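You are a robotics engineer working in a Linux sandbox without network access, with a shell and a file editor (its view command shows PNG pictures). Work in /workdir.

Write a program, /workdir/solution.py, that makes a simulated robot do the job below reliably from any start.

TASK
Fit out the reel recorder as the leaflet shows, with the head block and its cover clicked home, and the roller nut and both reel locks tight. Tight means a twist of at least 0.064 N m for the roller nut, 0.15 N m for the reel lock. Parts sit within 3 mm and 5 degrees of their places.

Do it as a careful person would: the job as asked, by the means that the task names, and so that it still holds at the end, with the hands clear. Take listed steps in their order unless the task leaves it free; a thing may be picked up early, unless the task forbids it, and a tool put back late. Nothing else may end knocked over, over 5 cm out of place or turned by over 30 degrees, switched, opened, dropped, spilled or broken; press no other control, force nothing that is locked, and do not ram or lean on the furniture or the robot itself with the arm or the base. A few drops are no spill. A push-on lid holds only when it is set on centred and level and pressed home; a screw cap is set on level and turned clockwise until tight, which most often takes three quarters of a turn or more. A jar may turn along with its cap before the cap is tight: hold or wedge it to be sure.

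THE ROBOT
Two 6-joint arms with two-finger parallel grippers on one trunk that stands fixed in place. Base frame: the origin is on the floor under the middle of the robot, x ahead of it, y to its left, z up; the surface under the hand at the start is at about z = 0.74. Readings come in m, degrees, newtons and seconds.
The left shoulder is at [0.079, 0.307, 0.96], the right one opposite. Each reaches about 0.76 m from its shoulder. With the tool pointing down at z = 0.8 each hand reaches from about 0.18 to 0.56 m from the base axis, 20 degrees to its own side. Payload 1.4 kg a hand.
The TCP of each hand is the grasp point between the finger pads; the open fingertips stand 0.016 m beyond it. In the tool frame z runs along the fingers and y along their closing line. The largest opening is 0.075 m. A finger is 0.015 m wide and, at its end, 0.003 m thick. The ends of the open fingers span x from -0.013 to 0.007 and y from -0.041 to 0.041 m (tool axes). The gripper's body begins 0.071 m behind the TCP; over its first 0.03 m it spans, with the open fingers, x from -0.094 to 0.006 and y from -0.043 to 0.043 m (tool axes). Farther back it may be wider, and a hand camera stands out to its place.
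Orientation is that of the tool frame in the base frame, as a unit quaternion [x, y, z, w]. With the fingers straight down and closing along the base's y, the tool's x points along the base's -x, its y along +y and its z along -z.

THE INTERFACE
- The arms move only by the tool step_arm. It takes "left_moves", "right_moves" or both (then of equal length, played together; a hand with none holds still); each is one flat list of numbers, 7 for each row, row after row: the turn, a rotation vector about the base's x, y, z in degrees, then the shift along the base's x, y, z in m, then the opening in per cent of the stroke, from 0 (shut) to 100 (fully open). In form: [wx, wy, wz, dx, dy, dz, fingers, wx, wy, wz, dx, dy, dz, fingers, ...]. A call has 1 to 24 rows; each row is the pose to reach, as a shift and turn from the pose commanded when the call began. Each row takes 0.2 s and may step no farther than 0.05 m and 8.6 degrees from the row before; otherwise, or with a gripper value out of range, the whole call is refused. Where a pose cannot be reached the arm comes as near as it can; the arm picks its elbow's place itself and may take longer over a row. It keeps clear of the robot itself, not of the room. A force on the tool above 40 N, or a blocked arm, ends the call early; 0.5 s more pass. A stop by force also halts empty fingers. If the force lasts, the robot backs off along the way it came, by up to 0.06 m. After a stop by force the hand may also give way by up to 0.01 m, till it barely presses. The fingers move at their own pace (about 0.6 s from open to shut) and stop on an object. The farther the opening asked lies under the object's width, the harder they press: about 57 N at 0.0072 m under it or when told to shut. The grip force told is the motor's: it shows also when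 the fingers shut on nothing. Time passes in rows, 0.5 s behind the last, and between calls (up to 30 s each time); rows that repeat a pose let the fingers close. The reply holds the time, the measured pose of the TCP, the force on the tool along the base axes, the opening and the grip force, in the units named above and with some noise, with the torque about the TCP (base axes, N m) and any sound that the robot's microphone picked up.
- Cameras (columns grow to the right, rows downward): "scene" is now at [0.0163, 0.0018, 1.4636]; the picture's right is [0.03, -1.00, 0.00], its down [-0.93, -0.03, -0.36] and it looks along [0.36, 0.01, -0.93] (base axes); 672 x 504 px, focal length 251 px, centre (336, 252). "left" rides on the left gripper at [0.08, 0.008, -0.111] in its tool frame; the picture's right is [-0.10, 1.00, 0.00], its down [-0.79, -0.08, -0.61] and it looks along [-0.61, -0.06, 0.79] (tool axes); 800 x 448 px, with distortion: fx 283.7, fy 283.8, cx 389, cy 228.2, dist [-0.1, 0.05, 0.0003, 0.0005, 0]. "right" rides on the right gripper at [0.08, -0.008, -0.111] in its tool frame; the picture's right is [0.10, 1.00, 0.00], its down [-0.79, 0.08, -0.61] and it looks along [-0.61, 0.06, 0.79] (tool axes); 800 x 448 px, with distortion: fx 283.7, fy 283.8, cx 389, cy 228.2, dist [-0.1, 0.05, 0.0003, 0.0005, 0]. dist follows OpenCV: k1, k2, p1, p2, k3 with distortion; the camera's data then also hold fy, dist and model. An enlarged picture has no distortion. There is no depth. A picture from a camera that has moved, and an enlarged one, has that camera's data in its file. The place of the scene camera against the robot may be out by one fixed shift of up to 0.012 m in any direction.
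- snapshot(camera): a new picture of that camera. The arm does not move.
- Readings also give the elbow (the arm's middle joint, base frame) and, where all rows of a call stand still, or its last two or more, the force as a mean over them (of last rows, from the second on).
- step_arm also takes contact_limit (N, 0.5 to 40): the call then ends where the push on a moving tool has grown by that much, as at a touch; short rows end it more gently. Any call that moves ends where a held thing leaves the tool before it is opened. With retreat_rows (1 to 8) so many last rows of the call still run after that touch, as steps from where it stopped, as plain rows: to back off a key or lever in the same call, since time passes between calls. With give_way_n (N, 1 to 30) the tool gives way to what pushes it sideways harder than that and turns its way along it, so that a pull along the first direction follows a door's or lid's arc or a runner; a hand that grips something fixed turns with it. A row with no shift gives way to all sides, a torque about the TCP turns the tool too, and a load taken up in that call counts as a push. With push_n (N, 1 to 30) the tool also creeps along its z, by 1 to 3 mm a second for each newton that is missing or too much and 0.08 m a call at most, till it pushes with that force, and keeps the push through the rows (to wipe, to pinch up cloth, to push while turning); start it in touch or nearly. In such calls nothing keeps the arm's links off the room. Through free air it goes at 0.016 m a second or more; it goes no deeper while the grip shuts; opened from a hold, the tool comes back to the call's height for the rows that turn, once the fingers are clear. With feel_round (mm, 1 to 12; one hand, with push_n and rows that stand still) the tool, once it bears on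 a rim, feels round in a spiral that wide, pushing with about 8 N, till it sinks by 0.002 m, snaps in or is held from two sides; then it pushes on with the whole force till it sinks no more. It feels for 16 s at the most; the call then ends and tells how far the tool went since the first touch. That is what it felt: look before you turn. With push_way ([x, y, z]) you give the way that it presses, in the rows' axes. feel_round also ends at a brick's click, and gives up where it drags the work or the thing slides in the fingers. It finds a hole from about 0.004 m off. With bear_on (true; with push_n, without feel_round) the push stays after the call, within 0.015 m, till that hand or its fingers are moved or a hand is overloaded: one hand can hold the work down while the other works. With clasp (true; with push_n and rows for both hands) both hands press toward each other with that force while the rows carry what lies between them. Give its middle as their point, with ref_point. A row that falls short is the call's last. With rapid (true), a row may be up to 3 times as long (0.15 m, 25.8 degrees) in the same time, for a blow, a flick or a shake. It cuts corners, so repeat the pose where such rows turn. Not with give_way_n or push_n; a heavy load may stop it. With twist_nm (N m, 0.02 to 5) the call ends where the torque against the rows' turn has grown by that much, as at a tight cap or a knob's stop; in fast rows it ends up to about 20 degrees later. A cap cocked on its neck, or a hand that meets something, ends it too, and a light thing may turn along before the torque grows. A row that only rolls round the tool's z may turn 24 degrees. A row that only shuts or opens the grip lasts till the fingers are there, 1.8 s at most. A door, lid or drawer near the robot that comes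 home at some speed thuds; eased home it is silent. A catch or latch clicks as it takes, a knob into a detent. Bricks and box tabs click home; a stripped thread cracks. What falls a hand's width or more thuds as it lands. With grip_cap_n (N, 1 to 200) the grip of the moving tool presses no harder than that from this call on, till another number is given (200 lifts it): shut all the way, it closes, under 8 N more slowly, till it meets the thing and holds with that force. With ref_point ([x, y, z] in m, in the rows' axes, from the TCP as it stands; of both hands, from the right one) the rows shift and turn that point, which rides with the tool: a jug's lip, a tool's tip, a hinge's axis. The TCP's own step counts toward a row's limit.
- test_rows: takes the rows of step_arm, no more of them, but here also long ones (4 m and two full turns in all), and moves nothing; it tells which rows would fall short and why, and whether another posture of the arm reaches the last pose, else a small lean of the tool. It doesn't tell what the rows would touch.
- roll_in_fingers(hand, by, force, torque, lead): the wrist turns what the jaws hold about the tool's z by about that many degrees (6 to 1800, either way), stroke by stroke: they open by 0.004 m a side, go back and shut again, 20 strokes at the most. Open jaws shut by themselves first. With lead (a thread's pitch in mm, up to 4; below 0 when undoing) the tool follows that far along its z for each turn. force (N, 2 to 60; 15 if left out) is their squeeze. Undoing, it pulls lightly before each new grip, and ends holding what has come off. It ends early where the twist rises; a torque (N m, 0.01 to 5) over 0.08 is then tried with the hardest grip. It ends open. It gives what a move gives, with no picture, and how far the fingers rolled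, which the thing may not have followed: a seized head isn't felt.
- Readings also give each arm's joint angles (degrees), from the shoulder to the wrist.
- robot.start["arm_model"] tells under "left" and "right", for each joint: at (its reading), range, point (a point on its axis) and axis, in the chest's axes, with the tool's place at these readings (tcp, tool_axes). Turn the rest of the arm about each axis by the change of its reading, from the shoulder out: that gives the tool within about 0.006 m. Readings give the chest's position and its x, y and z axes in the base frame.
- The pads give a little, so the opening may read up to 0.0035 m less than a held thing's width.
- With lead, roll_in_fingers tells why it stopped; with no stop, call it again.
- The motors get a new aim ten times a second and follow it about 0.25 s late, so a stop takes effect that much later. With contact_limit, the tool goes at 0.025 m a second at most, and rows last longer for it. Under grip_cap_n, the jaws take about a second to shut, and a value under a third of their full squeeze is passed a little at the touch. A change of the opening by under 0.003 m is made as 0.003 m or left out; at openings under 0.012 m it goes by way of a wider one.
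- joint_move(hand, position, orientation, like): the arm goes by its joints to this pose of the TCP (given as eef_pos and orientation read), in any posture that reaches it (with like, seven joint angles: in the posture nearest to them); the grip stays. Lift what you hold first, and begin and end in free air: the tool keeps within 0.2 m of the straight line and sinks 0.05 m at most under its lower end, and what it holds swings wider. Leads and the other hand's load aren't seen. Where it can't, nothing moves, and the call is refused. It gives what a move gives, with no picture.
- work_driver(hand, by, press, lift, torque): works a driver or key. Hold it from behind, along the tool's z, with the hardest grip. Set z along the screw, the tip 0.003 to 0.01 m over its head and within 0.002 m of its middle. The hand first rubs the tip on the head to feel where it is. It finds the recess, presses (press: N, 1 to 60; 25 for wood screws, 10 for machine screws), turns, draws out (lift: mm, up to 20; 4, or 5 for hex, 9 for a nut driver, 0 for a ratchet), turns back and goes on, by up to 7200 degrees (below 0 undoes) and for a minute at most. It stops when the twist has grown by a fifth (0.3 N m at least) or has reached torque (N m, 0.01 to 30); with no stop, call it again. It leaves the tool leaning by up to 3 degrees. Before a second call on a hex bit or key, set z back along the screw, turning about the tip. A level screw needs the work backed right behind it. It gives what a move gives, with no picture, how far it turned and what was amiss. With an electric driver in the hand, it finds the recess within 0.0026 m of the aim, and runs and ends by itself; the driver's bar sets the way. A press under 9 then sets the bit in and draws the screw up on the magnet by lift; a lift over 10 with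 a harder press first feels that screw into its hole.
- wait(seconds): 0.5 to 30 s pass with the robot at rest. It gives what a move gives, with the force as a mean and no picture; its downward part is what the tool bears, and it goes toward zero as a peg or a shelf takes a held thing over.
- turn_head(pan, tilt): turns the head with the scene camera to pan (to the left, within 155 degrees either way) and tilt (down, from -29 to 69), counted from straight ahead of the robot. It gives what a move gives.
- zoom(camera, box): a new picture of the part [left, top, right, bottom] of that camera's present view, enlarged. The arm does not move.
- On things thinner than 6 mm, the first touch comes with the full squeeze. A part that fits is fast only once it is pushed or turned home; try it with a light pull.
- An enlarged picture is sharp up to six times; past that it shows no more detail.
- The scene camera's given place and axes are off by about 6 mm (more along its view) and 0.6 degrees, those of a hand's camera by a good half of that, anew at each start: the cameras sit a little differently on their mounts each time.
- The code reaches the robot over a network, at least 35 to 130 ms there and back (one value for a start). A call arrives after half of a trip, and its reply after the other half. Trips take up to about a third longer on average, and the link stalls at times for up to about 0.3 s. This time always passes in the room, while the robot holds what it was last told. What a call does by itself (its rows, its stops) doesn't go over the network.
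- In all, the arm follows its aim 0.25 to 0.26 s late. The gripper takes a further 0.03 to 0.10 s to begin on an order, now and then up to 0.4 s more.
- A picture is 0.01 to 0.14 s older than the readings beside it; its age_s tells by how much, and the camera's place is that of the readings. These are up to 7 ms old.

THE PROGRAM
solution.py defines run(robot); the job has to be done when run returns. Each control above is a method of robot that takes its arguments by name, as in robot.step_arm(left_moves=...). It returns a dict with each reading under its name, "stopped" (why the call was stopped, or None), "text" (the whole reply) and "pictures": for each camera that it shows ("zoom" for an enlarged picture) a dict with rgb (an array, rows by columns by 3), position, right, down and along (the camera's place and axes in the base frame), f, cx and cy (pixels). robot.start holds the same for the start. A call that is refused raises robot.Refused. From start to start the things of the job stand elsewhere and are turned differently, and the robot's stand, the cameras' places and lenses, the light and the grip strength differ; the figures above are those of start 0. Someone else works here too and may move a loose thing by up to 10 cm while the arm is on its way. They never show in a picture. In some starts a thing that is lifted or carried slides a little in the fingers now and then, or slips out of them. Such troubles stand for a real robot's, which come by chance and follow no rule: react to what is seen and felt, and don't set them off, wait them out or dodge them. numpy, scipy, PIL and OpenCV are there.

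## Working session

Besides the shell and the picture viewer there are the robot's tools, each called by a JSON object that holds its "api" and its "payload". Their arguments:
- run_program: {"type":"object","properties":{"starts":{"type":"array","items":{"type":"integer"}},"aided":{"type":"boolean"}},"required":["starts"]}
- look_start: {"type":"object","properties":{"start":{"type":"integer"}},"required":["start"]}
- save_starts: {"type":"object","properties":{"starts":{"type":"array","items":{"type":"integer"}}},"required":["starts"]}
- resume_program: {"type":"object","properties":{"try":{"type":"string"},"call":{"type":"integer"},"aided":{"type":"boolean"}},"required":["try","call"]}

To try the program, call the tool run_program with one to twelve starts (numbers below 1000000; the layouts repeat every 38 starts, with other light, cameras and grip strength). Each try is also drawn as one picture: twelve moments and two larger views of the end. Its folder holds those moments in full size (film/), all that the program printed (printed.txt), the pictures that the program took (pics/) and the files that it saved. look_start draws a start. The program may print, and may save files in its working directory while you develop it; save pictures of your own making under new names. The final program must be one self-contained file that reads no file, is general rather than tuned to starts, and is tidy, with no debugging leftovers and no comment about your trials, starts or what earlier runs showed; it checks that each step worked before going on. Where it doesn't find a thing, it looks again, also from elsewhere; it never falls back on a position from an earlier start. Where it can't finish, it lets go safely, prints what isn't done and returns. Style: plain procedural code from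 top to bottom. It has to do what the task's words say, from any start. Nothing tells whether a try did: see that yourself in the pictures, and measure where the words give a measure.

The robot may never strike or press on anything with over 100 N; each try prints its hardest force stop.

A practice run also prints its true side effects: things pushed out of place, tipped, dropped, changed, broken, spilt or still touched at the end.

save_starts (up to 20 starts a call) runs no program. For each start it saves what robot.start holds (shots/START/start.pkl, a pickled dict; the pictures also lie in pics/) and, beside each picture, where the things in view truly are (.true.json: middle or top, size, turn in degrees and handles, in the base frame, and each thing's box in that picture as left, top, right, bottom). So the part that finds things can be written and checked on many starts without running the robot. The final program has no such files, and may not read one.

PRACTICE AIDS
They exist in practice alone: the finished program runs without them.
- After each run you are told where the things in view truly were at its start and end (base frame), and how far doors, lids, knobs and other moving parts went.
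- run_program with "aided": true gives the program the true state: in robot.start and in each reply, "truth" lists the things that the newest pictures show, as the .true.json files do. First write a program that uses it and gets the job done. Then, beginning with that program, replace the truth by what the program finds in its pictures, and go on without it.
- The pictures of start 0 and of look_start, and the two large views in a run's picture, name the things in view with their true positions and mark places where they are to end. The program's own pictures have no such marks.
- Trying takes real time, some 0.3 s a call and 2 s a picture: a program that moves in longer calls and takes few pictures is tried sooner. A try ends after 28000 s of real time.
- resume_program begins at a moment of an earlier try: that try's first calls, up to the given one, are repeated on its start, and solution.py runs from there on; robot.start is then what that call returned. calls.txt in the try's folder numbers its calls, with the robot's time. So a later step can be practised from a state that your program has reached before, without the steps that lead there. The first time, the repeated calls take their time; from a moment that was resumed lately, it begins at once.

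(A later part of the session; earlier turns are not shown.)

```bash
cd /workdir; cat src/g_planning.py; cat devlib.txt
```

```text
# ---------------------------------------------------------------- keeping clear of things

def box_points(low, high, spacing):
    """Points on the faces of a box (mm)."""
    ticks = [np.linspace(a, b, max(2, math.ceil((b - a) / spacing) + 1)) for a, b in zip(low, high)]
    points = np.stack(np.meshgrid(*ticks), -1).reshape(-1, 3)
    return points[((points == low) | (points == high)).any(1)] * MM


CAMERA_POINTS = apply(shift(0.087, 0, -0.12) @ turn("y", -37.6 * DEG), box_points((-23, -29, -13), (23, 29, 13), 30))
BODY_POINTS = np.vstack([box_points((-96, -46, -120), (8, 46, -69), 35), box_points((-84, -40, -280), (-4, 40, -160), 80), CAMERA_POINTS])
SIGHT_POINTS = np.array([(28, 0, -39), (44, 0, -61), (60, 0, -83)]) * MM


def finger_points(opening):
    levels = np.array(FINGER[::-1], float)
    points = []
    for z in (15, 7, -1, -10, -20, -32, -50, -68):
        front, back, thick = (np.interp(z, levels[:, 0], levels[:, column]) for column in (1, 2, 3))
        for x, out in ((front, 0), (back, 0), ((front + back) / 2, 0), (front, thick), (back, thick)):
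            points += [(x, side * (opening / MM / 2 + out), z) for side in (-1, 1)]
    return np.array(points) * MM


def obstacle(pose, half_x, half_y, height, rounded=False):
    return inv(pose @ shift(0, 0, height / 2)), np.array([half_x, half_y, height / 2]), rounded


def obstacles(job, but=None):
    if job.recorder is None or job.leaflet is None:
        return []
    found = [obstacle(shift(0.04, 0, job.table), 0.12, 0.44, 0.139),  # the plate that the arms stand on
             obstacle(job.recorder @ shift(0, -0.002, -DECK_HEIGHT), 0.153, 0.115, DECK_HEIGHT),
             obstacle(job.leaflet @ turn("x", -LEAFLET_LEAN) @ shift(0, 0.014, -0.01), 0.216, 0.02, 0.325),
             obstacle(job.leaflet @ shift(0, 0.1, 0), 0.214, 0.1, 0.01)]
    found += [obstacle(job.recorder @ shift(x * MM, y * MM, 0), radius * MM, radius * MM, top * MM, True) for x, y, radius, top in POSTS]
    for part in job.parts:
        pose, spare = (job.recorder @ part.seat, 0.0) if part.seated else (part.pose, 0.004)
        if part is not but and pose is not None:
            found.append(obstacle(pose, *part.kind.half + spare, part.kind.height, part.kind.round))
    return found


def clearance(points, things):
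    """The least distance from each set of points to any obstacle, up to 0.03 m."""
    least = np.full(points.shape[:-2], 0.03)
    low, high = points.min(-2), points.max(-2)
    for into, half, rounded in things:
        middle = -into[:3, 3] @ into[:3, :3]
        near = norm(np.clip(middle, low, high) - middle, axis=-1) < norm(half) + 0.03
        local = np.abs(apply(into, points[near]))
        if rounded:
            local[..., 0], local[..., 1] = np.hypot(local[..., 0], local[..., 1]), 0
        over = local - half
        distance = norm(np.maximum(over, 0), axis=-1) + np.minimum(over.max(-1), 0)
        least[near] = np.minimum(least[near], distance.min(-1, initial=0.03))
    return least


def carried(poses, points):
    return points @ np.swapaxes(poses[..., :3, :3], -1, -2) + poses[..., None, :3, 3]


def joint_room(arm, angles):
    """How far each set of angles is from the nearest limit or from a straight elbow."""
    room = np.minimum(angles - arm.limits[0], arm.limits[1] - angles).min(-1)
    return np.minimum(room, np.minimum(angles[..., 2], (angles + arm.offsets)[..., 2]) - LEAST_BEND)


def own_room(arm, angles, opening):
    """How far the hand is from where the robot would stop it: at the plate, or at its own upper arm."""
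    frames, tips, body = joint_frames(arm, angles), opening / MM / 2 + 14.5, max(46, opening / MM / 2 + 23.5)
    points = carried(frames[-1], np.vstack([box_points((-94, -body, -120), (1, body, -60), 45), box_points((60, -14, -131), (92, 14, -125), 40),
                                            box_points((-20, -tips, -30), (7, tips, 16), 60)]))
    over = np.abs(points - [0, 0, 0.7]) - [0.163, 0.437, 0.178]
    local = carried(inv(frames[1]), points)
    local[..., 2] -= np.clip(local[..., 2], 0, arm.lengths[1])
    return np.minimum(norm(np.maximum(over, 0), axis=-1) + np.minimum(over.max(-1), 0), norm(local, axis=-1) - 0.049).min(-1)


def avoid(job, arm, tool):
    """Makes later plans shy away from a tool pose that did not work."""
    job.poor_views.append((tool @ arm.mount)[:3, 3])


def pose_costs(job, arm, poses, opening, things, rise):
    """How awkward it is to bring the tool down to each of these poses from so much higher."""
    angles, raised = angles_for(arm, poses), angles_for(arm, shift(0, 0, rise) @ poses)
    room = np.minimum(joint_room(arm, angles), joint_room(arm, raised))
    costs = np.where(room > 3 * DEG, 3 * np.exp(-room / (10 * DEG)) + 0.3 * angles[..., 5] ** 2 + 2 * angles[..., 4] ** 2, np.inf)
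    costs += 8 * np.exp(-(angles[..., 2] - 13 * DEG) / (10 * DEG))
    fine = np.isfinite(costs)
    room = np.minimum(own_room(arm, angles[fine], opening), own_room(arm, raised[fine] * 1.5 - angles[fine] * 0.5, opening))
    costs[fine] += np.where(room > 0.004, 8 * np.exp(-(room - 0.008) / 0.008), np.inf)
    fine = np.isfinite(costs)
    body = np.concatenate([carried(poses[fine], BODY_POINTS), carried(poses[fine], SIGHT_POINTS) + [0, 0, 0.025]], 1)
    body_room = np.minimum(clearance(body, things), body[..., 2].min(-1, initial=9) - job.table) - 0.002
    room = np.minimum(clearance(carried(poses[fine], finger_points(opening)), things) + 0.004, body_room / 2 + 0.002)
    costs[fine] += np.where(room > 0.004, 8 * np.exp(-(room - 0.004) / 0.003), 30 + (0.004 - room) * 3000)
    for eye in job.poor_views:
        costs += 5 * np.exp(-(norm((poses @ arm.mount)[..., :3, 3] - eye, axis=-1) / 0.05) ** 2)
    return costs


# ---------------------------------------------------------------- choosing how to hold a part

def hold_pose(kind, heading_angle, pitch, skew, opening):
    """The tool in a part's frame: the closing line level but for a skew, the finger tips just above the part's foot."""
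    tool = turn("z", heading_angle - math.pi / 2) @ turn("x", skew) @ turn("y", math.pi - pitch)
    tips = apply(tool, [(x * MM, y, z * MM) for z, front, back, _ in FINGER[:2] for x in (front, back) for y in (-opening / 2, opening / 2)])
    pinch = apply(tool, [-1.5 * MM, 0, 9 * MM])
    return shift(-pinch[0], -pinch[1], kind.low - tips[:, 2].min()) @ tool


def holds_of(kind, skews=(0,)):
    holds = []
    turns = (0, math.pi) if kind.period > math.pi else (0,)
    sways = (0, -15 * DEG, 15 * DEG) if kind.half[0] > 0.05 else (0,)
    for (angle, width), extra, sway, pitch, skew in itertools.product(kind.grips, turns, sways, np.arange(-24, 49, 6) * DEG, skews):
        opening = min(STROKE, width + (0.013 if skew else 0.018))
        holds.append(SimpleNamespace(tool=hold_pose(kind, angle + extra + sway, pitch, skew, opening), width=width, opening=opening,
                                     pitch=pitch, slack=(1.5 if kind.period else 8) * DEG,
                                     skew=skew,  # DEV
                                     cost=5 * abs(pitch) + 4 * pitch ** 2 + abs(sway) + 10 * width + 35 * abs(skew)))
    return holds


def look_alikes(pose, period):
    return pose @ axis_turns(2, np.arange(0, 2 * math.pi - 0.01, period or 15 * DEG))


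def hold_costs(job, part, holds, poses, rise):
    """Costs by arm, hold and part pose."""
    things = obstacles(job, part)
    return np.array([[pose_costs(job, arm, poses @ hold.tool, hold.opening, things, rise) for hold in holds] for arm in job.arms])


def seat_options(job, part):
    """The poses in which a part may go onto its seat, and a cost for those that differ from the leaflet's."""
    poses = look_alikes(job.recorder @ part.seat, 0 if part.kind.round else part.kind.period)
    period = part.kind.period or 1e-9
    return poses, np.array([4.0 * (abs(wrap(heading(inv(poses[0]) @ pose), period)) > 0.01) for pose in poses])


def part_room(job, part, places, turned=False):
    """How far the part, as it lies or else turned any way, would be from other things at each of these places on the table."""
    half = part.kind.half / MM
    points = np.vstack([circle(0, 0, share * (half[0] if part.kind.round else norm(half)), 8, 16) for share in (0.1, 0.55, 1)]) * MM
    if not turned and not part.kind.round:
        points = box_points((*-half, 8), (*half, 9), 15) @ part.pose[:3, :3].T
    return clearance(places[..., None, :] + points, obstacles(job, part))


def free_spots(job, part, spacing, turned):
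    """Clear places on the table, amid the things that stood on it at the start."""
    ticks = np.arange(-0.6, 0.61, spacing)
    spots = np.stack(np.meshgrid(ticks, ticks, [0.0]), -1).reshape(-1, 3) + [*job.recorder[:2, 3], job.table]
    spots = spots[(spots[:, :2] @ job.ground[:, :2].T + job.ground[:, 2]).max(1) < 0.02]
    return spots[part_room(job, part, spots, turned) > 0.014]


def drag_tools(arm, part, stop, styles):
    """The tool's poses, by step and style, for drawing a part to a stop with the shut fingers hooked behind it.

    The fingers turn a flat side to the part and lean outward as far as the reach demands.  A style is
    a further lean outward, a lean to the side, a further roll, and how far behind the part the tips go.
    """
    run = np.r_[stop[:2, 3] - part.pose[:2, 3], 0]
    way, kind = run / norm(run), part.kind
    rear = kind.half[0] if kind.round else 0.002 + (kind.half / (np.abs(way @ part.pose[:3, :2]) + 1e-9)).min()
    shares = np.linspace(0, 1, int(norm(run) / 0.02) + 2)[:, None, None]
    places = part.pose[:3, 3] + shares * (run + 0.012 * way) - (rear + styles[:, 3:]) * way
    out = (places - arm.base)[..., :2]
    leans = np.arcsin(np.clip((norm(out, axis=-1) - 0.52) / 0.26, 0, 0.88)) + styles[:, 0]
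    poses = axis_turns(2, np.arctan2(out[..., 1], out[..., 0])) @ axis_turns(1, math.pi - leans) @ axis_turns(0, styles[:, 1])
    local = way @ poses[0, :, :3, :3]
    poses = poses @ axis_turns(2, np.arctan2(-local[:, 0], local[:, 1]) + styles[:, 2]) @ shift(0.002, 0, -0.016)
    slopes = np.tan(np.clip(np.arcsin(-poses[..., :3, 2] @ way) + 10 * DEG, 0.01, 1.4))
    places[..., 2] += np.maximum(0.003, kind.height - (styles[:, 3] - 0.002) / slopes)
    poses[..., :3, 3] += places
    return poses


def plan_drag(job, part, holds, seating, best):
    """The best way to drag a part to where it can be taken, if there is one that beats the best plan so far."""
    things, start = obstacles(job, part), part.pose[:3, 3]
    spots = free_spots(job, part, 0.025, False)
    spots = spots[np.abs(norm(spots - start, axis=1) - 0.16) < 0.12]
    spots = spots[part_room(job, part, np.linspace(start, spots, 16)[3:]).min(0, initial=1) > 0.008]
    stops = np.array([upright(*spot, heading(part.pose)) for spot in spots]).reshape(-1, 4, 4)
    later = np.array([(hold_costs(job, part, holds, look_alikes(stop, part.kind.period), 0.03).min(2) + seating).min() for stop in stops])
    far = np.min([norm((spots - arm.base)[:, :2], axis=1) for arm in job.arms], 0)
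    costs = DRAG_COST + 20 * norm(spots - start, axis=1) + np.minimum(later, 2 * DRAG_COST + 100 * np.abs(far - 0.38))
    styles = np.array(list(itertools.product((0, 4, 8, 14), (-14, -7, 0, 7, 14), (-12, 0, 12, 168, 180, 192), (11, 7)))) * [DEG, DEG, DEG, MM]
    own = 2 * norm(styles[:, :2], axis=1) + 6 * np.abs(np.sin(styles[:, 2])) + 2 * (styles[:, 3] < 0.01)
    for arm, index in itertools.product(job.arms, np.argsort(costs)[:25]):
        if costs[index] < best.cost:
            totals = costs[index] + own + pose_costs(job, arm, drag_tools(arm, part, stops[index], styles), 0.0, things, 0.02).max(0) / 2
            if totals.min() < best.cost:
                best = SimpleNamespace(arm=arm, hold=None, style=styles[totals.argmin()], stop=stops[index], cost=totals.min())
    return best


def seat_cost(hold):
    """A steeply pitched hand neither sees nor presses a part well."""
    return hold.cost + 20 * max(0.0, hold.pitch - 24 * DEG)


def plan_relay(job, part, holds, seating, best):
    """The best way to stand a part elsewhere on the table, to take it anew there, if that beats the best plan so far."""
    firsts = holds if part.kind.period else holds_of(part.kind, np.arange(-20, 21, 5) * DEG)
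    lying = look_alikes(part.pose, part.kind.period)
    taking = hold_costs(job, part, firsts, lying, 0.03)
    costs = taking.min(2) + np.array([hold.cost for hold in firsts]) / 2 + RELAY_COST
    choices = [np.unravel_index(index, costs.shape) for index in np.argsort(costs, None)[:12]]
    choices = [choice for choice in choices if costs[choice] + seating.min() < best.cost]
    things, alike = obstacles(job, part), round(part.kind.period / (30 * DEG)) or 1
    for spot in sorted(free_spots(job, part, 0.04, True), key=lambda spot: norm(spot[:2] - [0.33, 0]))[:50 * bool(choices)]:
        turned = look_alikes(shift(*spot), 30 * DEG)
        there = hold_costs(job, part, holds, turned, 0.03)
        onward = (there.reshape(*there.shape[:2], -1, alike).min(2) + seating[..., None]).min((0, 1))
        for side, number in choices:
            arm, hold = job.arms[side], firsts[number]
            totals = pose_costs(job, arm, turned @ hold.tool, hold.opening, things, 0.03) + np.resize(onward, len(turned))
            totals += costs[side, number] + norm(spot[:2] - part.pose[:2, 3])
            if totals.min() < best.cost:
                best = SimpleNamespace(arm=arm, hold=hold, pose=lying[taking[side, number].argmin()], stop=turned[totals.argmin()], cost=totals.min())
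    return best


def plan_move(job, part):
    """Chooses arm and hold; and a stop on the table where no hold reaches both part and seat well."""
    holds, lying = holds_of(part.kind), look_alikes(part.pose, part.kind.period)
    seats, unlike = seat_options(job, part)
    taking = hold_costs(job, part, holds, lying, 0.03)
    seating = (hold_costs(job, part, holds, seats, 0.035) + unlike).min(2) + [seat_cost(hold) for hold in holds]
    total = taking.min(2) + seating
    side, number = np.unravel_index(total.argmin(), total.shape)
    plan = SimpleNamespace(arm=job.arms[side], hold=holds[number], pose=lying[taking[side, number].argmin()], stop=None, cost=total.min())
    if plan.cost > RELAY_COST + seating.min():
        plan = plan_relay(job, part, holds, seating, plan)
    if plan.cost > DRAG_COST + seating.min():
        plan = plan_drag(job, part, holds, seating, plan)
    return plan


def plan_press(job, part):
    """Chooses the arm and hold whose joints give way least when they press on a part at its seat."""
    holds, poses = holds_of(part.kind), look_alikes(job.recorder @ part.seat, part.kind.period)
    costs = hold_costs(job, part, holds, poses, 0.035)
    for side, number, index in np.argwhere(np.isfinite(costs)):
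        arm, hold = job.arms[side], holds[number]
        wound = bearing(arm, angles_for(arm, poses[index] @ hold.tool), [0, 0, -30])
        costs[side, number, index] += hold.cost + np.abs(wound) @ [0, 80, 20, 20, 20, 0]
    side, number, index = np.unravel_index(costs.argmin(), costs.shape)
    return SimpleNamespace(arm=job.arms[side], hold=holds[number], turned=inv(poses[0]) @ poses[index], cost=costs.min())


def plan_strokes(job, part):
    """Chooses arm, hold and the first and last heading for the longest strokes round a threaded post."""
    holds, headings = holds_of(part.kind), np.arange(0, 360, 5) * DEG
    poses = job.recorder @ part.seat @ axis_turns(2, headings)
    best = None
    for arm, by_hold in zip(job.arms, hold_costs(job, part, holds, poses, 0.015)):
        for hold, costs in zip(holds, by_hold):
            rolls = angles_for(arm, poses @ hold.tool)[:, 5]
            for first in np.flatnonzero(np.isfinite(costs)):
                run = (first - np.arange(41)) % len(poses)
                smooth = np.r_[True, np.abs(np.diff(rolls[run])) < 20 * DEG].cumprod()
                spans = np.arange(41) * 5 * DEG
                total = np.maximum.accumulate(costs[run]) + hold.cost + 25 / (spans + 0.01) + 1e3 * (1 - smooth)
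                if best is None or total.min() < best.cost:
                    best = SimpleNamespace(arm=arm, hold=hold, first=headings[first], span=spans[total.argmin()], cost=total.min())
    return best


# ---------------------------------------------------------------- travelling

def way_up(arm, pose, height, inward):
    """Angles that lead from a pose up to a height, and then toward the arm's own foot, but not too near it."""
    out = np.r_[pose[:2, 3] - arm.base[:2], 0]
    across = out * (max(norm(out) - inward, 0.26) / norm(out) - 1)
    top = np.array([0, 0, max(0.0, height - pose[2, 3])])
    shares = ((0.25, 0), (0.5, 0.3), (0.75, 0.7), (1, 1), (1, 1)) if across @ out > 0 else ((0.25, 0), (0.5, 0), (0.75, 0), (1, 0), (1, 1))
    return within_reach(arm, np.array([shift(*top * up + across * on * (height > 0)) @ pose for up, on in shares]), 2 * LEAST_BEND)


def find_way(job, arm, goal):
    """Angles that lead up, across and down to a pose: the first way that is clear, or else the clearest."""
    things, here, end = obstacles(job, arm.held), tool_pose(arm), within_reach(arm, goal, LEAST_BEND)
    opening = arm.opening if arm.held else arm.fingers / 100 * STROKE
    points = np.vstack([BODY_POINTS, finger_points(opening)])
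    if arm.held:
        points = np.vstack([points, apply(arm.holding, box_points((*-arm.held.kind.half / MM, 0), (*arm.held.kind.half / MM, 5), 25))])
    best = None
    for height, inward in ((0, 0), (0.17, 0), (0.2, 0), (0.19, 0.06), (0.23, 0.12), (0.28, 0.18)):
        up, down = (way_up(arm, pose, height and job.table + height, inward) for pose in (here, goal))
        path = np.vstack([up, np.linspace(up[-1], down[-1], 24), down[::-1], end])
        cloud = carried(tool_pose(arm, path), points)
        room = np.minimum(clearance(cloud, things), cloud[..., 2].min(1) - job.table)
        margin = room[5:-5].min() - min(0.025, room[0], room[-1]) if height == 0 else room[3:-4].min() - 0.02
        margin = min(margin, own_room(arm, path[5:-5], opening).min() - 0.012)
        if best is None or margin > best[0]:
            best = margin, path
        if margin > -0.002:
            break
    note("travel", arm.hand, height, inward, round(best[0], 3), end / DEG)  # DEV
    return best[1]


def travel(job, arm, goal):
    """Takes the hand to a pose; where it is stopped, it draws off and tries once more, unless it has lost its part."""
    for attempt in range(2):
        take_bearings(job, arm)
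        if attempt:
            rest(job)
            if arm.held and not has_part(arm):
                break
            follow(job, arm, way_up(arm, tool_pose(arm), tool_pose(arm)[2, 3] + 0.04, 0.0))
            take_bearings(job, arm)
        if follow(job, arm, find_way(job, arm, goal), hold=2):
            return True
    return False


def park(job, arm):
    side = 1 if arm.hand == "left" else -1
    goal = shift(*arm.base[:2], job.table + 0.25) @ turn("z", side * 75 * DEG) @ shift(0.22, 0, 0) @ turn("y", math.pi)
    if norm(gap(tool_pose(arm), goal)[:3]) > 0.04:
        travel(job, arm, goal)


def make_room(job, arm):
    for other in job.arms:
        if other is not arm:
            park(job, other)

import time, pickle, os
np.set_printoptions(precision=2,suppress=True,linewidth=200)
_LOG=[None]
def tw(M):
    t=to_twist(M); return np.r_[t[:3]*1000,t[3:]/DEG]
def note(*a):
    if os.environ.get('NOTE_STDOUT'): print(*a); return
    if _LOG[0] is None: _LOG[0]=open('log.txt','w',buffering=1)
    print(*a,file=_LOG[0])
def trace(job,arm,tag,n=0,options=None):
    r=job.reply; h=arm.hand; p=tool_pose(arm)
    extra=''
    extra=' '.join(l for l in r['text'].split('\n') if not l.startswith(('left_','right_','chest','head pan','clock','left joints','right joints','stops so')))[:420]
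    note(f"[{getattr(job.robot,'n',0)} t{r['clock']:.0f} {h[0]} {tag}{n}] p {p[:3,3]*1000} lag {(arm.aim-arm.angles)/DEG} F {r[h+'_ft_force']} op {arm.opening*1000:.1f}",options or '',extra)
class Counter:
    def __init__(s,robot): s.r=robot; s.n=0; s.pics=0; s.start=robot.start; s.Refused=robot.Refused; s.truth=robot.start.get('truth')
    def __getattr__(s,name):
        f=getattr(s.r,name)
        def g(**k):
            s.n+=1; r=f(**k)
            if r.get('pictures'): s.pics+=1; note(f'  pic {s.pics} (call {s.n})',name,k)
            if r.get('truth'): s.truth=r['truth']
            return r
        return g
NAMES={'rubber pinch roller':'pinch roller','red tape reel':'red reel','empty blue reel':'blue reel'}
def true_things(truth):
    out=[]
    for t in truth:
        n=NAMES.get(t['name'],t['name'])
        if n in KINDS:
            P=upright(*t['centre'][:2],t['foot_top_z'][0],t['yaw']*DEG)
            if n=='head block': P=P@shift(0,0.001,0)
            out.append((n,P))
    return out
def aided_job(robot,start,truth):
    job=SimpleNamespace(robot=robot,reply=start,arms=[make_arm(start,h) for h in HANDS],table=0.74,sightings=[],calibration=np.zeros(21),parts=[],clicked=False,poor_views=[],scene_fix=np.eye(4))
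    rec=[t for t in truth if t['name']=='reel recorder'][0]
    job.surveyed=np.array([*rec['centre'][:2],rec['yaw']*DEG]); job.recorder=upright(*rec['centre'][:2],0.81,rec['yaw']*DEG)
    job.leaflet=upright(rec['centre'][0]+0.215,rec['centre'][1],0.74,-math.pi/2)
    T=true_things(truth)
    for name,seat,pin,lead,torque in STEPS:
        S=shift(*np.array(seat)*MM); c=[i for i,t in enumerate(T) if t[0]==name]
        P=T.pop(min(c,key=lambda i:norm((T[i][1]-job.recorder@S)[:2,3])))[1] if c else None
        job.parts.append(SimpleNamespace(name=name,kind=KINDS[name],seat=S,pin=pin*MM,lead=lead*MM,torque=torque,pose=P,seated=False,clicks=name.startswith('head'),home=False,turned=0.0,done=False))
    pts=[p.pose[:2,3] for p in job.parts if p.pose is not None]+list(apply(job.recorder,rectangle(0,0,153,112,0)*MM)[:,:2])
    job.ground=ConvexHull(pts).equations
    return job

def report(job,part):
    note('STEP',part.name,part.done,'call',job.robot.n,'t',job.reply['clock'],'cpu',round(time.process_time()))
    try: pickle.dump({k:v for k,v in vars(job).items() if k not in('robot','reply')},open(f'job_{job.robot.n}.pkl','wb'))
    except Exception as e: note('pickle',e)
```

```bash
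cd /workdir; cat seg.sh ct.sh lg.sh; ls; ls -d runs/* 2>/dev/null | tail -15; cat tmp/ry.py
```

```text
#!/bin/bash
# seg.sh RUN_START stepindex(1..10) pattern
d=$(ls -d /workdir/runs/$(printf %03d $((10#${1%_*})))_start${1#*_})
awk -v k=$2 'n==k-1{print} /^STEP/{n++}' $d/log.txt | grep -E "${3:-^[A-Z]|lined|^travel}" | sed 's/np.float64//g' | cut -c1-${W:-110}
./seg.sh $1 $2 '^[A-Z]|lined|  deck|  held' | awk '/lined/{l="L"$3" r"$5; next} /deck/{d="deck "$2"/"$3; next} /held/{h="held "$2; next} {sub(/CONTACT [a-z]* [a-z]*/,"  "); print $0, l, d, h; l=""}'
#!/bin/bash
# lg.sh RUN_START [pattern]
d=$(ls -d /workdir/runs/$(printf %03d $((10#${1%_*})))_start${1#*_})
grep -E "${2:-^[A-Z]|^found|lying}" $d/log.txt | sed 's/np.float64//g' | cut -c1-${W:-170}
__pycache__
build.py
core.py
ct.sh
dev.py
devlib.txt
ed.py
exp1.py
exp2.py
exp3.py
kin0.py
lg.sh
lib0.py
mc.py
mont.py
mp.py
pfit.py
pics
runs
seg.sh
shots
solution.py
solution_020.py
solution_025.py
src
src_020
src_024
src_025
st.py
start0
tmp
vis0.py
runs/024_start53
runs/024_start56
runs/024_start57
runs/025_start39
runs/025_start40
runs/025_start42
runs/025_start43
runs/025_start44
runs/025_start46
runs/025_start48
runs/025_start49
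runs/025_start52
runs/025_start53
runs/025_start56
runs/025_start57
import sys; sys.path.insert(0,'/workdir')
from dev import *
for d in sorted(glob.glob(f'/workdir/runs/{int(sys.argv[1]):03d}_start*')):
    f=sorted(glob.glob(d+'/job_*.pkl'),key=lambda f:int(f.split('_')[-1][:-4]))[-1]
    j=pickle.load(open(f,'rb'))
    print(d[-2:],[round(wrap(heading(p.seat),math.pi)/DEG) for p in j['parts'][6:8]],'rec',round(heading(j['recorder'])/DEG),end=' | ')
```

```bash
cd /workdir; W=150 ./seg.sh 25_40 10 'STROKES|gripped|stroke|FITTED|^STEP' ; echo; W=150 ./seg.sh 25_40 9 'STROKES|gripped|stroke|FITTED|^STEP'
```

```text
[757 t1225 r gripped0] p [ 616.39 -389.4   758.92] lag [-0.08 -0.01 -0.02 -0.01 -0.12  0.02] F [0.3, 0.5, 0.8] op 27.9  
STROKES right 0 200 9.9
FITTED reel lock 0.91 318 [-0.32  0.63  9.01 -0.77 -0.5   0.  ] True
[801 t1283 r gripped0] p [398.64 -55.51 857.63] lag [-0.08  0.01  0.02 -0.07 -0.07 -0.09] F [-1.0, 0.7, -0.4] op 28.6  
  stroke False turned 200 total 200 [-0.2, 0.08, 0.1] None
[808 t1304 r gripped0] p [398.54 -55.82 854.15] lag [-0.03 -0.04 -0.02  0.04  0.08 -0.02] F [0.9, -0.6, -1.0] op 28.6  
  stroke False turned 200 total 399 [-0.06, -0.11, 0.1] None
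[815 t1326 r gripped0] p [398.81 -55.84 853.06] lag [-0.07 -0.07  0.01  0.18  0.    0.03] F [2.1, 2.4, 0.1] op 29.1  
  stroke False turned 199 total 599 [0.03, -0.23, 0.06] None
[822 t1347 r gripped0] p [399.01 -55.74 852.85] lag [-0.02 -0.09  0.03  0.13  0.08  0.  ] F [0.5, 1.1, 0.1] op 28.3  
  stroke False turned 200 total 799 [-0.11, -0.19, 0.1] None
[830 t1371 r gripped0] p [398.13 -54.77 851.47] lag [ 0.04 -0.01 -0.02  0.2   0.12  0.08] F [1.3, 0.6, -0.1] op 29.3  
  stroke False turned 200 total 998 [-0.11, -0.16, 0.11] None
[837 t1394 r gripped0] p [398.9  -55.53 851.97] lag [ 0.1  -0.09 -0.03  0.03  0.11 -0.01] F [-0.2, 0.6, 0.6] op 28.2  
  stroke False turned 199 total 1198 [-0.14, 0.01, 0.04] None
[844 t1416 r gripped0] p [398.69 -55.66 850.27] lag [-0.02 -0.11 -0.03  0.1   0.13  0.1 ] F [0.6, 1.1, 0.2] op 29.3  
  stroke False turned 200 total 1398 [-0.24, 0.15, 0.1] None
[851 t1438 r gripped0] p [398.4  -55.66 849.46] lag [-0.08 -0.1   0.01  0.13  0.07  0.02] F [0.4, 1.4, 0.5] op 28.3  
  stroke False turned 200 total 1598 [-0.37, 0.16, 0.1] None
[858 t1462 r gripped0] p [398.58 -55.46 848.85] lag [-0.06 -0.1  -0.02  0.32  0.11  0.01] F [2.9, 2.6, 0.8] op 29.1  
  stroke False turned 200 total 1798 [-0.19, -0.03, 0.08] None
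[866 t1485 r gripped0] p [398.36 -54.74 848.66] lag [-0.04 -0.03  0.    0.11 -0.09  0.  ] F [1.5, 1.2, 0.9] op 28.3  
  stroke False turned 197 total 1995 [0.0, -0.27, 0.06] None
[873 t1506 r gripped0] p [398.18 -55.18 846.5 ] lag [-0.1  -0.07 -0.14  0.19  0.11 -0.09] F [-1.3, -0.2, -0.2] op 29.3  
  stroke True turned 165 total 2160 [-0.26, 0.14, -0.26] stopped in row 10 (right hand): the torque grew by the amount asked; the commanded pose is no
[882 t1528 r gripped0] p [398.17 -55.18 847.15] lag [-0.04 -0.02  0.03  0.1  -0.1  -0.02] F [1.5, 1.2, 0.0] op 28.5  
  stroke True turned 3 total 2164 [0.08, -0.17, -0.09] stopped in row 3 (right hand): the torque grew by the amount asked; the commanded pose is now t
FITTED reel lock 0.88 306 [ 0.05  0.63  2.08 -0.66  0.23  0.  ] True
STEP reel lock True call 891 t 1536.5 cpu 80

[604 t900 l gripped0] p [535.04 192.08 761.62] lag [-0.01 -0.01  0.02  0.07  0.09 -0.07] F [4.4, -0.1, 0.7] op 28.1  
STROKES left 0 195 9.9
FITTED reel lock 0.94 359 [-0.56  0.62  9.36 -0.93 -0.71  0.  ] True
[647 t952 l gripped0] p [396.07  97.99 856.18] lag [ 0.09  0.09 -0.3   0.18  0.02 -0.09] F [0.1, 1.5, -0.4] op 29.3  
  stroke False turned 194 total 194 [-0.11, -0.06, 0.09] None
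[655 t974 l gripped0] p [395.98  98.04 854.48] lag [ 0.02 -0.02  0.03 -0.09 -0.02 -0.11] F [-0.4, -0.5, -0.9] op 28.2  
  stroke False turned 196 total 390 [-0.07, -0.07, 0.09] None
[662 t994 l gripped0] p [396.06  97.87 853.76] lag [ 0.08 -0.01 -0.22  0.17  0.08 -0.04] F [-2.2, 0.2, -0.3] op 29.1  
  stroke False turned 194 total 585 [-0.09, -0.17, 0.08] None
[669 t1015 l gripped0] p [396.16  97.8  852.98] lag [ 0.09 -0.11 -0.06  0.26 -0.01  0.  ] F [3.6, -2.3, 0.8] op 28.8  
  stroke False turned 194 total 779 [-0.17, -0.1, 0.1] None
[676 t1036 l gripped0] p [396.16  98.18 852.99] lag [ 0.12 -0.02  0.06 -0.11  0.05  0.02] F [0.2, -0.5, 0.3] op 28.6  
  stroke False turned 195 total 974 [-0.11, -0.22, 0.1] None
[683 t1056 l gripped0] p [395.76  97.78 852.48] lag [ 0.14 -0.09 -0.04 -0.04  0.05 -0.05] F [0.6, -0.8, -1.1] op 29.1  
  stroke False turned 194 total 1168 [-0.16, -0.04, 0.1] None
[690 t1076 l gripped0] p [396.17  98.2  852.19] lag [ 0.08 -0.08 -0.05  0.07 -0.   -0.08] F [0.6, 0.2, -0.4] op 28.2  
  stroke False turned 195 total 1362 [0.12, 0.16, 0.1] None
[697 t1096 l gripped0] p [396.06  97.71 850.48] lag [ 0.09 -0.1   0.01  0.27  0.03  0.02] F [2.3, -2.6, 1.5] op 29.1  
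  stroke False turned 194 total 1556 [-0.17, -0.2, 0.09] None
[705 t1118 l gripped0] p [395.77  97.46 849.78] lag [ 0.05 -0.   -0.02 -0.01  0.01 -0.08] F [-0.2, 1.2, -0.1] op 28.6  
  stroke False turned 196 total 1753 [-0.09, -0.09, 0.14] None
[713 t1140 l gripped0] p [395.87  97.89 848.66] lag [-0.07 -0.03 -0.02 -0.04 -0.1  -0.03] F [0.2, -0.6, 1.0] op 29.1  
  stroke False turned 198 total 1951 [-0.18, -0.23, 0.13] None
[720 t1161 l gripped0] p [396.33  98.22 847.72] lag [ 0.12 -0.08 -0.   -0.21  0.13 -0.12] F [2.1, -1.2, 0.7] op 29.0  
  stroke False turned 194 total 2145 [-0.18, -0.16, 0.07] None
[727 t1182 l gripped0] p [395.93  97.5  848.08] lag [ 0.09 -0.08 -0.02 -0.02  0.1  -0.13] F [0.5, 0.0, 0.0] op 28.6  
  stroke True turned 33 total 2178 [0.04, 0.04, -0.27] stopped in row 7 (left hand): the torque grew by the amount asked; the commanded pose is now th
[733 t1192 l gripped0] p [395.73  97.8  848.4 ] lag [ 0.15 -0.01 -0.1   0.1   0.05  0.08] F [0.1, -0.8, 0.3] op 28.3  
  stroke True turned 2 total 2181 [0.05, -0.01, -0.2] stopped in row 3 (left hand): the torque grew by the amount asked; the commanded pose is now the
FITTED reel lock 0.89 346 [-0.72  0.63  1.34 -1.27 -0.99 -0.  ] True
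STEP reel lock True call 742 t 1200.8 cpu 69
```

```bash
cd /workdir; W=150 ./seg.sh 25_42 10 'STROKES|gripped|stroke|FITTED|^STEP' ; echo; W=150 ./seg.sh 25_56 9 'STROKES|gripped|stroke|FITTED|^STEP'
```

```text
[854 t1413 l gripped0] p [393.75 705.13 769.13] lag [-0.04  0.   -0.   -0.03  0.03 -0.03] F [0.4, -0.8, -0.3] op 29.1  
STROKES left 0 200 9.9
FITTED reel lock 0.76 329 [-0.36  0.23  8.34 -1.37 -1.29 -0.  ] True
[897 t1470 l gripped0] p [454.5  183.51 857.24] lag [ 0.13  0.09  0.04 -0.1   0.03 -0.02] F [0.0, -0.2, 0.3] op 29.1  
  stroke False turned 200 total 200 [-0.12, 0.13, 0.1] None
[905 t1492 l gripped0] p [454.88 185.37 854.37] lag [-0.04 -0.01 -0.04  0.28 -0.1   0.11] F [-1.0, 0.2, 0.2] op 28.5  
  stroke False turned 200 total 399 [-0.14, -0.01, 0.07] None
[912 t1513 l gripped0] p [454.7  184.28 854.37] lag [-0.02  0.07 -0.02  0.16 -0.07 -0.04] F [1.0, -0.9, 0.6] op 29.1  
  stroke False turned 199 total 599 [-0.21, -0.15, 0.08] None
[920 t1536 l gripped0] p [454.49 184.58 853.45] lag [ 0.04  0.01 -0.03  0.19 -0.07  0.01] F [-3.0, 0.4, 0.1] op 28.3  
  stroke False turned 198 total 797 [-0.14, 0.1, 0.08] None
[927 t1558 l gripped0] p [454.69 184.09 852.15] lag [ 0.1  -0.1  -0.03  0.04  0.12 -0.02] F [-2.4, -0.3, 0.3] op 29.2  
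  stroke False turned 200 total 997 [0.0, 0.12, 0.11] None
[934 t1580 l gripped0] p [454.31 183.4  852.8 ] lag [ 0.14 -0.09 -0.03  0.08 -0.01  0.02] F [0.4, -0.5, -0.3] op 28.5  
  stroke False turned 199 total 1196 [-0.18, -0.15, 0.05] None
[941 t1600 l gripped0] p [454.89 184.18 851.65] lag [ 0.09 -0.09 -0.13  0.25  0.13 -0.02] F [0.4, 0.7, 0.7] op 29.1  
  stroke False turned 200 total 1396 [-0.07, 0.17, 0.13] None
[948 t1622 l gripped0] p [454.68 184.76 850.54] lag [ 0.02 -0.08 -0.17  0.12  0.08 -0.03] F [-1.5, 0.1, -0.8] op 28.6  
  stroke False turned 199 total 1595 [-0.11, 0.14, 0.11] None
[955 t1643 l gripped0] p [454.7  184.08 850.26] lag [ 0.08 -0.11 -0.06  0.03 -0.   -0.09] F [-3.2, 0.4, 0.1] op 29.1  
  stroke False turned 199 total 1794 [-0.12, 0.12, 0.08] None
[962 t1664 l gripped0] p [454.69 184.48 848.57] lag [ 0.08 -0.09 -0.05  0.11  0.14 -0.03] F [0.5, 0.6, -0.1] op 28.6  
  stroke False turned 199 total 1994 [-0.17, 0.22, 0.08] None
[969 t1685 l gripped0] p [454.7  184.76 848.76] lag [-0.03 -0.07 -0.11  0.08 -0.03 -0.08] F [-3.1, 0.1, -0.1] op 29.2  
  stroke False turned 199 total 2192 [-0.01, 0.11, 0.27] None
[977 t1711 l gripped0] p [454.39 184.26 847.4 ] lag [ 0.   -0.06  0.02  0.16  0.01  0.01] F [-5.2, -0.2, -0.8] op 29.0  
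  stroke True turned 8 total 2201 [-0.02, -0.01, -0.3] stopped in row 4 (left hand): the torque grew by the amount asked; the commanded pose is now th
[983 t1720 l gripped0] p [454.71 183.58 847.54] lag [ 0.06 -0.11 -0.05  0.16 -0.12  0.02] F [-1.8, 0.4, 1.2] op 28.3  
  stroke True turned 2 total 2203 [0.09, 0.1, -0.16] stopped in row 3 (left hand): the torque grew by the amount asked; the commanded pose is now the 
FITTED reel lock 0.72 316 [ 0.02  0.51 -0.05 -1.63 -0.8   0.  ] True
STEP reel lock True call 992 t 1728.4 cpu 121

[845 t1326 l gripped0] p [541.82 373.11 763.72] lag [-0.03  0.11 -0.01  0.05 -0.06  0.03] F [-0.2, 0.2, -0.7] op 28.6  
STROKES left 36 105 22.3
FITTED reel lock 0.59 287 [-0.14  0.03  7.82 -0.39 -0.47 -0.  ] True
[898 t1399 l gripped0] p [539.9   16.16 857.51] lag [-0.07  0.04 -0.11 -0.25  0.15 -0.01] F [1.5, -0.6, 1.1] op 28.9  
  stroke False turned 105 total 105 [0.14, 0.06, 0.12] None
[903 t1415 l gripped0] p [539.99  17.22 858.22] lag [ 0.06  0.04  0.05 -0.23  0.1  -0.08] F [-2.5, 2.9, 1.1] op 28.9  
  stroke False turned 105 total 209 [0.13, 0.07, 0.11] None
[908 t1429 l gripped0] p [539.45  15.56 856.61] lag [ 0.02  0.04  0.08 -0.24  0.14  0.04] F [-2.9, 3.2, 0.8] op 28.9  
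  stroke False turned 104 total 314 [0.15, 0.04, 0.13] None
[913 t1443 l gripped0] p [540.69  16.42 858.49] lag [-0.1  -0.02  0.29 -0.18 -0.11 -0.06] F [6.1, -4.2, 2.5] op 28.6  
  stroke False turned 105 total 418 [0.02, 0.08, 0.12] None
[918 t1458 l gripped0] p [540.45  16.14 856.59] lag [-0.05 -0.02  0.16 -0.15  0.02  0.02] F [1.7, -0.7, 0.5] op 28.2  
  stroke False turned 104 total 523 [0.0, 0.17, 0.08] None
[923 t1470 l gripped0] p [539.89  16.39 854.11] lag [-0.13  0.01 -0.27  0.33 -0.22 -0.11] F [6.7, -4.8, 0.7] op 28.2  
  stroke False turned 105 total 627 [0.06, 0.12, 0.11] None
[928 t1485 l gripped0] p [540.37  16.33 856.51] lag [-0.04 -0.02 -0.11 -0.08  0.12  0.  ] F [-0.4, 0.8, -0.9] op 28.2  
  stroke False turned 104 total 732 [0.08, 0.16, 0.1] None
[933 t1501 l gripped0] p [540.02  16.46 854.72] lag [-0.09 -0.03 -0.07  0.05 -0.04 -0.02] F [4.4, -2.9, 0.9] op 28.6  
  stroke False turned 105 total 836 [0.06, 0.05, 0.1] None
[938 t1515 l gripped0] p [539.91  16.38 854.2 ] lag [-0.09  0.04  0.06 -0.11 -0.01 -0.03] F [5.7, -5.4, 1.9] op 28.6  
  stroke False turned 105 total 941 [0.14, 0.05, 0.13] None
[943 t1529 l gripped0] p [541.02  17.06 854.92] lag [-0.14  0.02  0.01 -0.14  0.1  -0.17] F [-3.1, 3.1, -0.7] op 28.9  
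  stroke False turned 105 total 1046 [0.06, 0.12, 0.11] None
[948 t1544 l gripped0] p [539.99  16.5  853.31] lag [-0.08 -0.01  0.11 -0.03 -0.01 -0.09] F [-1.4, 1.6, 0.9] op 28.9  
  stroke False turned 105 total 1151 [0.12, 0.13, 0.15] None
[953 t1558 l gripped0] p [540.02  16.38 854.91] lag [-0.1   0.07  0.07 -0.21  0.07 -0.1 ] F [-2.3, 2.8, -0.2] op 29.2  
  stroke False turned 104 total 1255 [0.14, 0.19, 0.13] None
[958 t1572 l gripped0] p [539.67  16.41 853.22] lag [-0.07  0.04  0.02 -0.01 -0.01 -0.09] F [0.2, -0.6, 0.2] op 29.2  
  stroke False turned 105 total 1360 [0.14, 0.14, 0.14] None
[963 t1586 l gripped0] p [540.19  16.89 852.72] lag [-0.14  0.09 -0.29  0.11 -0.09  0.01] F [5.7, -5.1, 1.7] op 28.9  
  stroke False turned 104 total 1464 [0.06, 0.19, 0.11] None
[968 t1601 l gripped0] p [540.85  16.61 852.51] lag [-0.1   0.05  0.04 -0.13  0.08  0.01] F [5.1, -4.8, 1.9] op 28.6  
  stroke False turned 105 total 1569 [0.05, 0.11, 0.13] None
[973 t1615 l gripped0] p [540.28  17.1  853.32] lag [ 0.    0.03  0.   -0.22  0.15 -0.11] F [5.1, -5.2, 1.7] op 28.6  
  stroke False turned 105 total 1674 [0.04, 0.03, 0.1] None
[980 t1632 l gripped0] p [541.31  17.13 851.68] lag [-0.1  -0.01 -0.   -0.31  0.1   0.03] F [-3.4, 3.2, 0.3] op 28.2  
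  stroke False turned 104 total 1778 [0.06, 0.2, 0.1] None
[985 t1646 l gripped0] p [540.14  16.33 852.01] lag [-0.09  0.02  0.12 -0.08  0.02 -0.04] F [4.8, -3.5, 1.6] op 28.2  
  stroke False turned 105 total 1883 [0.12, 0.15, 0.12] None
[990 t1660 l gripped0] p [541.13  17.01 851.59] lag [-0.15  0.09  0.01  0.01 -0.09 -0.05] F [4.9, -3.5, 1.1] op 28.6  
  stroke False turned 105 total 1987 [0.09, 0.14, 0.13] None
[995 t1676 l gripped0] p [540.2   16.55 849.71] lag [-0.09  0.03 -0.05  0.01 -0.01  0.01] F [4.9, -4.3, 1.9] op 28.6  
  stroke False turned 105 total 2092 [0.11, 0.06, 0.14] None
[1002 t1692 l gripped0] p [540.3   16.35 850.09] lag [ 0.03 -0.04  0.04 -0.08  0.1  -0.03] F [-0.6, -0.2, 0.1] op 28.9  
  stroke True turned 75 total 2166 [0.1, -0.05, -0.27] stopped in row 13 (left hand): the torque grew by the amount asked; the commanded pose is now t
[1011 t1710 l gripped0] p [540.26  16.88 847.82] lag [-0.02  0.03  0.06  0.15  0.09  0.09] F [8.4, -7.3, 3.1] op 28.6  
  stroke True turned 7 total 2174 [0.07, -0.05, -0.31] stopped in row 4 (left hand): the torque grew by the amount asked; the commanded pose is now th
FITTED reel lock 0.59 287 [-0.16 -0.05  0.4  -0.37 -0.58 -0.  ] True
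STEP reel lock True call 1020 t 1719.5 cpu 200
```

```bash
cd /workdir; grep -l -i -E "left the (tool|fingers)|thud|slipped|leaves" runs/0{2*,19}_*/log.txt
```

```text
runs/020_start38/log.txt
runs/020_start54/log.txt
runs/024_start43/log.txt
runs/025_start52/log.txt
```

```bash
cd /workdir; for r in 020_start38 020_start54 024_start43 025_start52; do echo == $r; grep -n -i -E -B3 "left the (tool|fingers)|thud|slipped|leaves" runs/$r/log.txt | cut -c1-420 | head -12; grep -E "^PLAN" runs/$r/log.txt | cut -c1-70 | tr '\n' ';'; echo; done
```

```text
== 020_start38
461-  pic 97 (call 263) zoom {'camera': 'right', 'box': [213, 95, 584, 303]}
462-  held 0.88 403 [ 1.01 -0.32  0.33 -1.17 -0.93 -0.19]
463-travel right 0.17 0 0.01 [37.36 45.81 48.26 86.1  -0.48 47.44]
464:[264 t361 r send18] p [ 448.79 -330.71  900.02] lag [ 47.09  11.64 -14.18   3.26  -2.1    2.72] F [-0.6, -0.2, 0.3] op 0.6  stopped in row 5 (right hand): the held thing left the tool; the commanded pose is now the measured one
PLAN guide roller left 0 2.0 False call 44;PLAN guide roller right 18 3.9 False call 95;PLAN head block left 0 1.8 False call 180;PLAN head cover right 0 1.6 False call 247;PLAN head cover right 0 1.7 False call 287;PLAN pinch roller left 18 3.5 False call 338;PLAN roller nut right 12 2.5 False call 412;PLAN red reel right 12 3.2 False call 646;PLAN red reel right 12 4.6 False call 675;PLAN blue reel left None 14.1 True call 742;PLAN blue reel left 0 4.2 False call 761;PLAN reel lock right 12 3.5 False call 836;PLAN reel lock left 0 3.4 False call 976;
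== 020_start54
179-  pic 47 (call 111) zoom {'camera': 'right', 'box': [305, 153, 494, 258]}
180-  held 0.91 278 [-0.1  -0.56 -0.16 -1.02 -0.27 -0.  ]
181-travel right 0.17 0 0.01 [31.57 15.57 96.63 68.39 -2.62 75.15]
182:[112 t159 r send16] p [ 542.58 -159.61  893.75] lag [ 20.87 -43.07  75.36 -28.52  -1.42 -12.26] F [-10.4, -2.1, -2.1] op 0.0  heard: thud stopped in row 6 (right hand): the held thing left the tool; the commanded pose is now the measured one
PLAN guide roller left 0 1.1 False call 44;PLAN guide roller right 0 2.3 False call 96;PLAN guide roller right 24 4.7 False call 134;PLAN guide roller right 0 2.6 False call 154;PLAN head block left 6 1.6 False call 225;PLAN head cover right 0 1.7 False call 285;PLAN pinch roller left 12 3.1 False call 373;PLAN roller nut right 0 1.4 False call 424;PLAN red reel right 18 3.9 False call 575;PLAN blue reel left 6 3.9 False call 639;PLAN reel lock left 0 2.6 False call 714;PLAN reel lock right -18 8.8 False call 851;PLAN reel lock right -18 9.5 False call 1469;
== 024_start43
653-  pic 128 (call 348) zoom {'camera': 'right', 'box': [305, 160, 475, 254]}
654-  held 0.95 320 [-0.01  0.25 -0.08  0.52  0.19 -0.  ]
655-travel right 0 0 -0.001 [ 34.04  28.56  79.49  53.78 -25.52 -46.67]
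656:[349 t434 r send17] p [ 606.63 -212.79  813.74] lag [ 26.29 -28.6   31.46   4.23 -17.82 -34.35] F [0.0, 0.0, 0.7] op 0.0  stopped in row 5 (right hand): the held thing left the tool; the commanded pose is now the measured one
PLAN guide roller left 18 3.7 False call 44;PLAN guide roller right 30 7.3 False call 94;PLAN guide roller right 30 7.2 False call 331;PLAN guide roller right 24 4.5 False call 368;PLAN head block left 36 12.2 True call 433;PLAN head block left 0 1.6 False call 458;PLAN head cover right None 19.0 True call 515;PLAN head cover right 24 6.5 False call 537;PLAN pinch roller left 12 3.1 False call 649;PLAN pinch roller left 30 10.3 False call 669;PLAN pinch roller left 36 11.8 False call 696;PLAN roller nut right 0 2.8 False call 760;PLAN red reel right 0 11.9 True call 936;PLAN red reel left 18 3.5 False call 961;PLAN red reel left 18 7.0 False call 993;PLAN blue reel left 18 4.2 False call 1053;PLAN reel lock left 30 8.4 False call 1135;PLAN reel lock right 24 5.0 False call 1339;
== 025_start52
1096-  pic 195 (call 632) zoom {'camera': 'left', 'box': [87, 0, 650, 315]}
1097-  held 0.82 465 [-0.02  0.14  0.53  0.4  -0.4   0.45]
1098-travel left 0.17 0 0.01 [-45.93  50.12  40.69  64.71 -14.79 -32.43]
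1099:[633 t946 l send23] p [505.08 328.59 912.16] lag [-50.19  16.61 -18.36  -5.49 -29.06 -80.24] F [-0.5, 0.5, -1.0] op 1.5  heard: thud stopped in row 8 (left hand): the held thing left the tool; the commanded pose is now the measured one
PLAN guide roller left 0 1.7 False call 44;PLAN guide roller right 6 2.4 False call 106;PLAN head block left 0 1.9 False call 161;PLAN head cover right 0 1.5 False call 222;PLAN pinch roller left 0 2.5 False call 321;PLAN roller nut right 30 7.7 False call 393;PLAN red reel right 24 5.2 False call 544;PLAN blue reel left 24 6.0 False call 615;PLAN blue reel left 24 5.4 False call 652;PLAN reel lock left 0 2.5 False call 710;PLAN reel lock right 6 3.0 False call 860;
```

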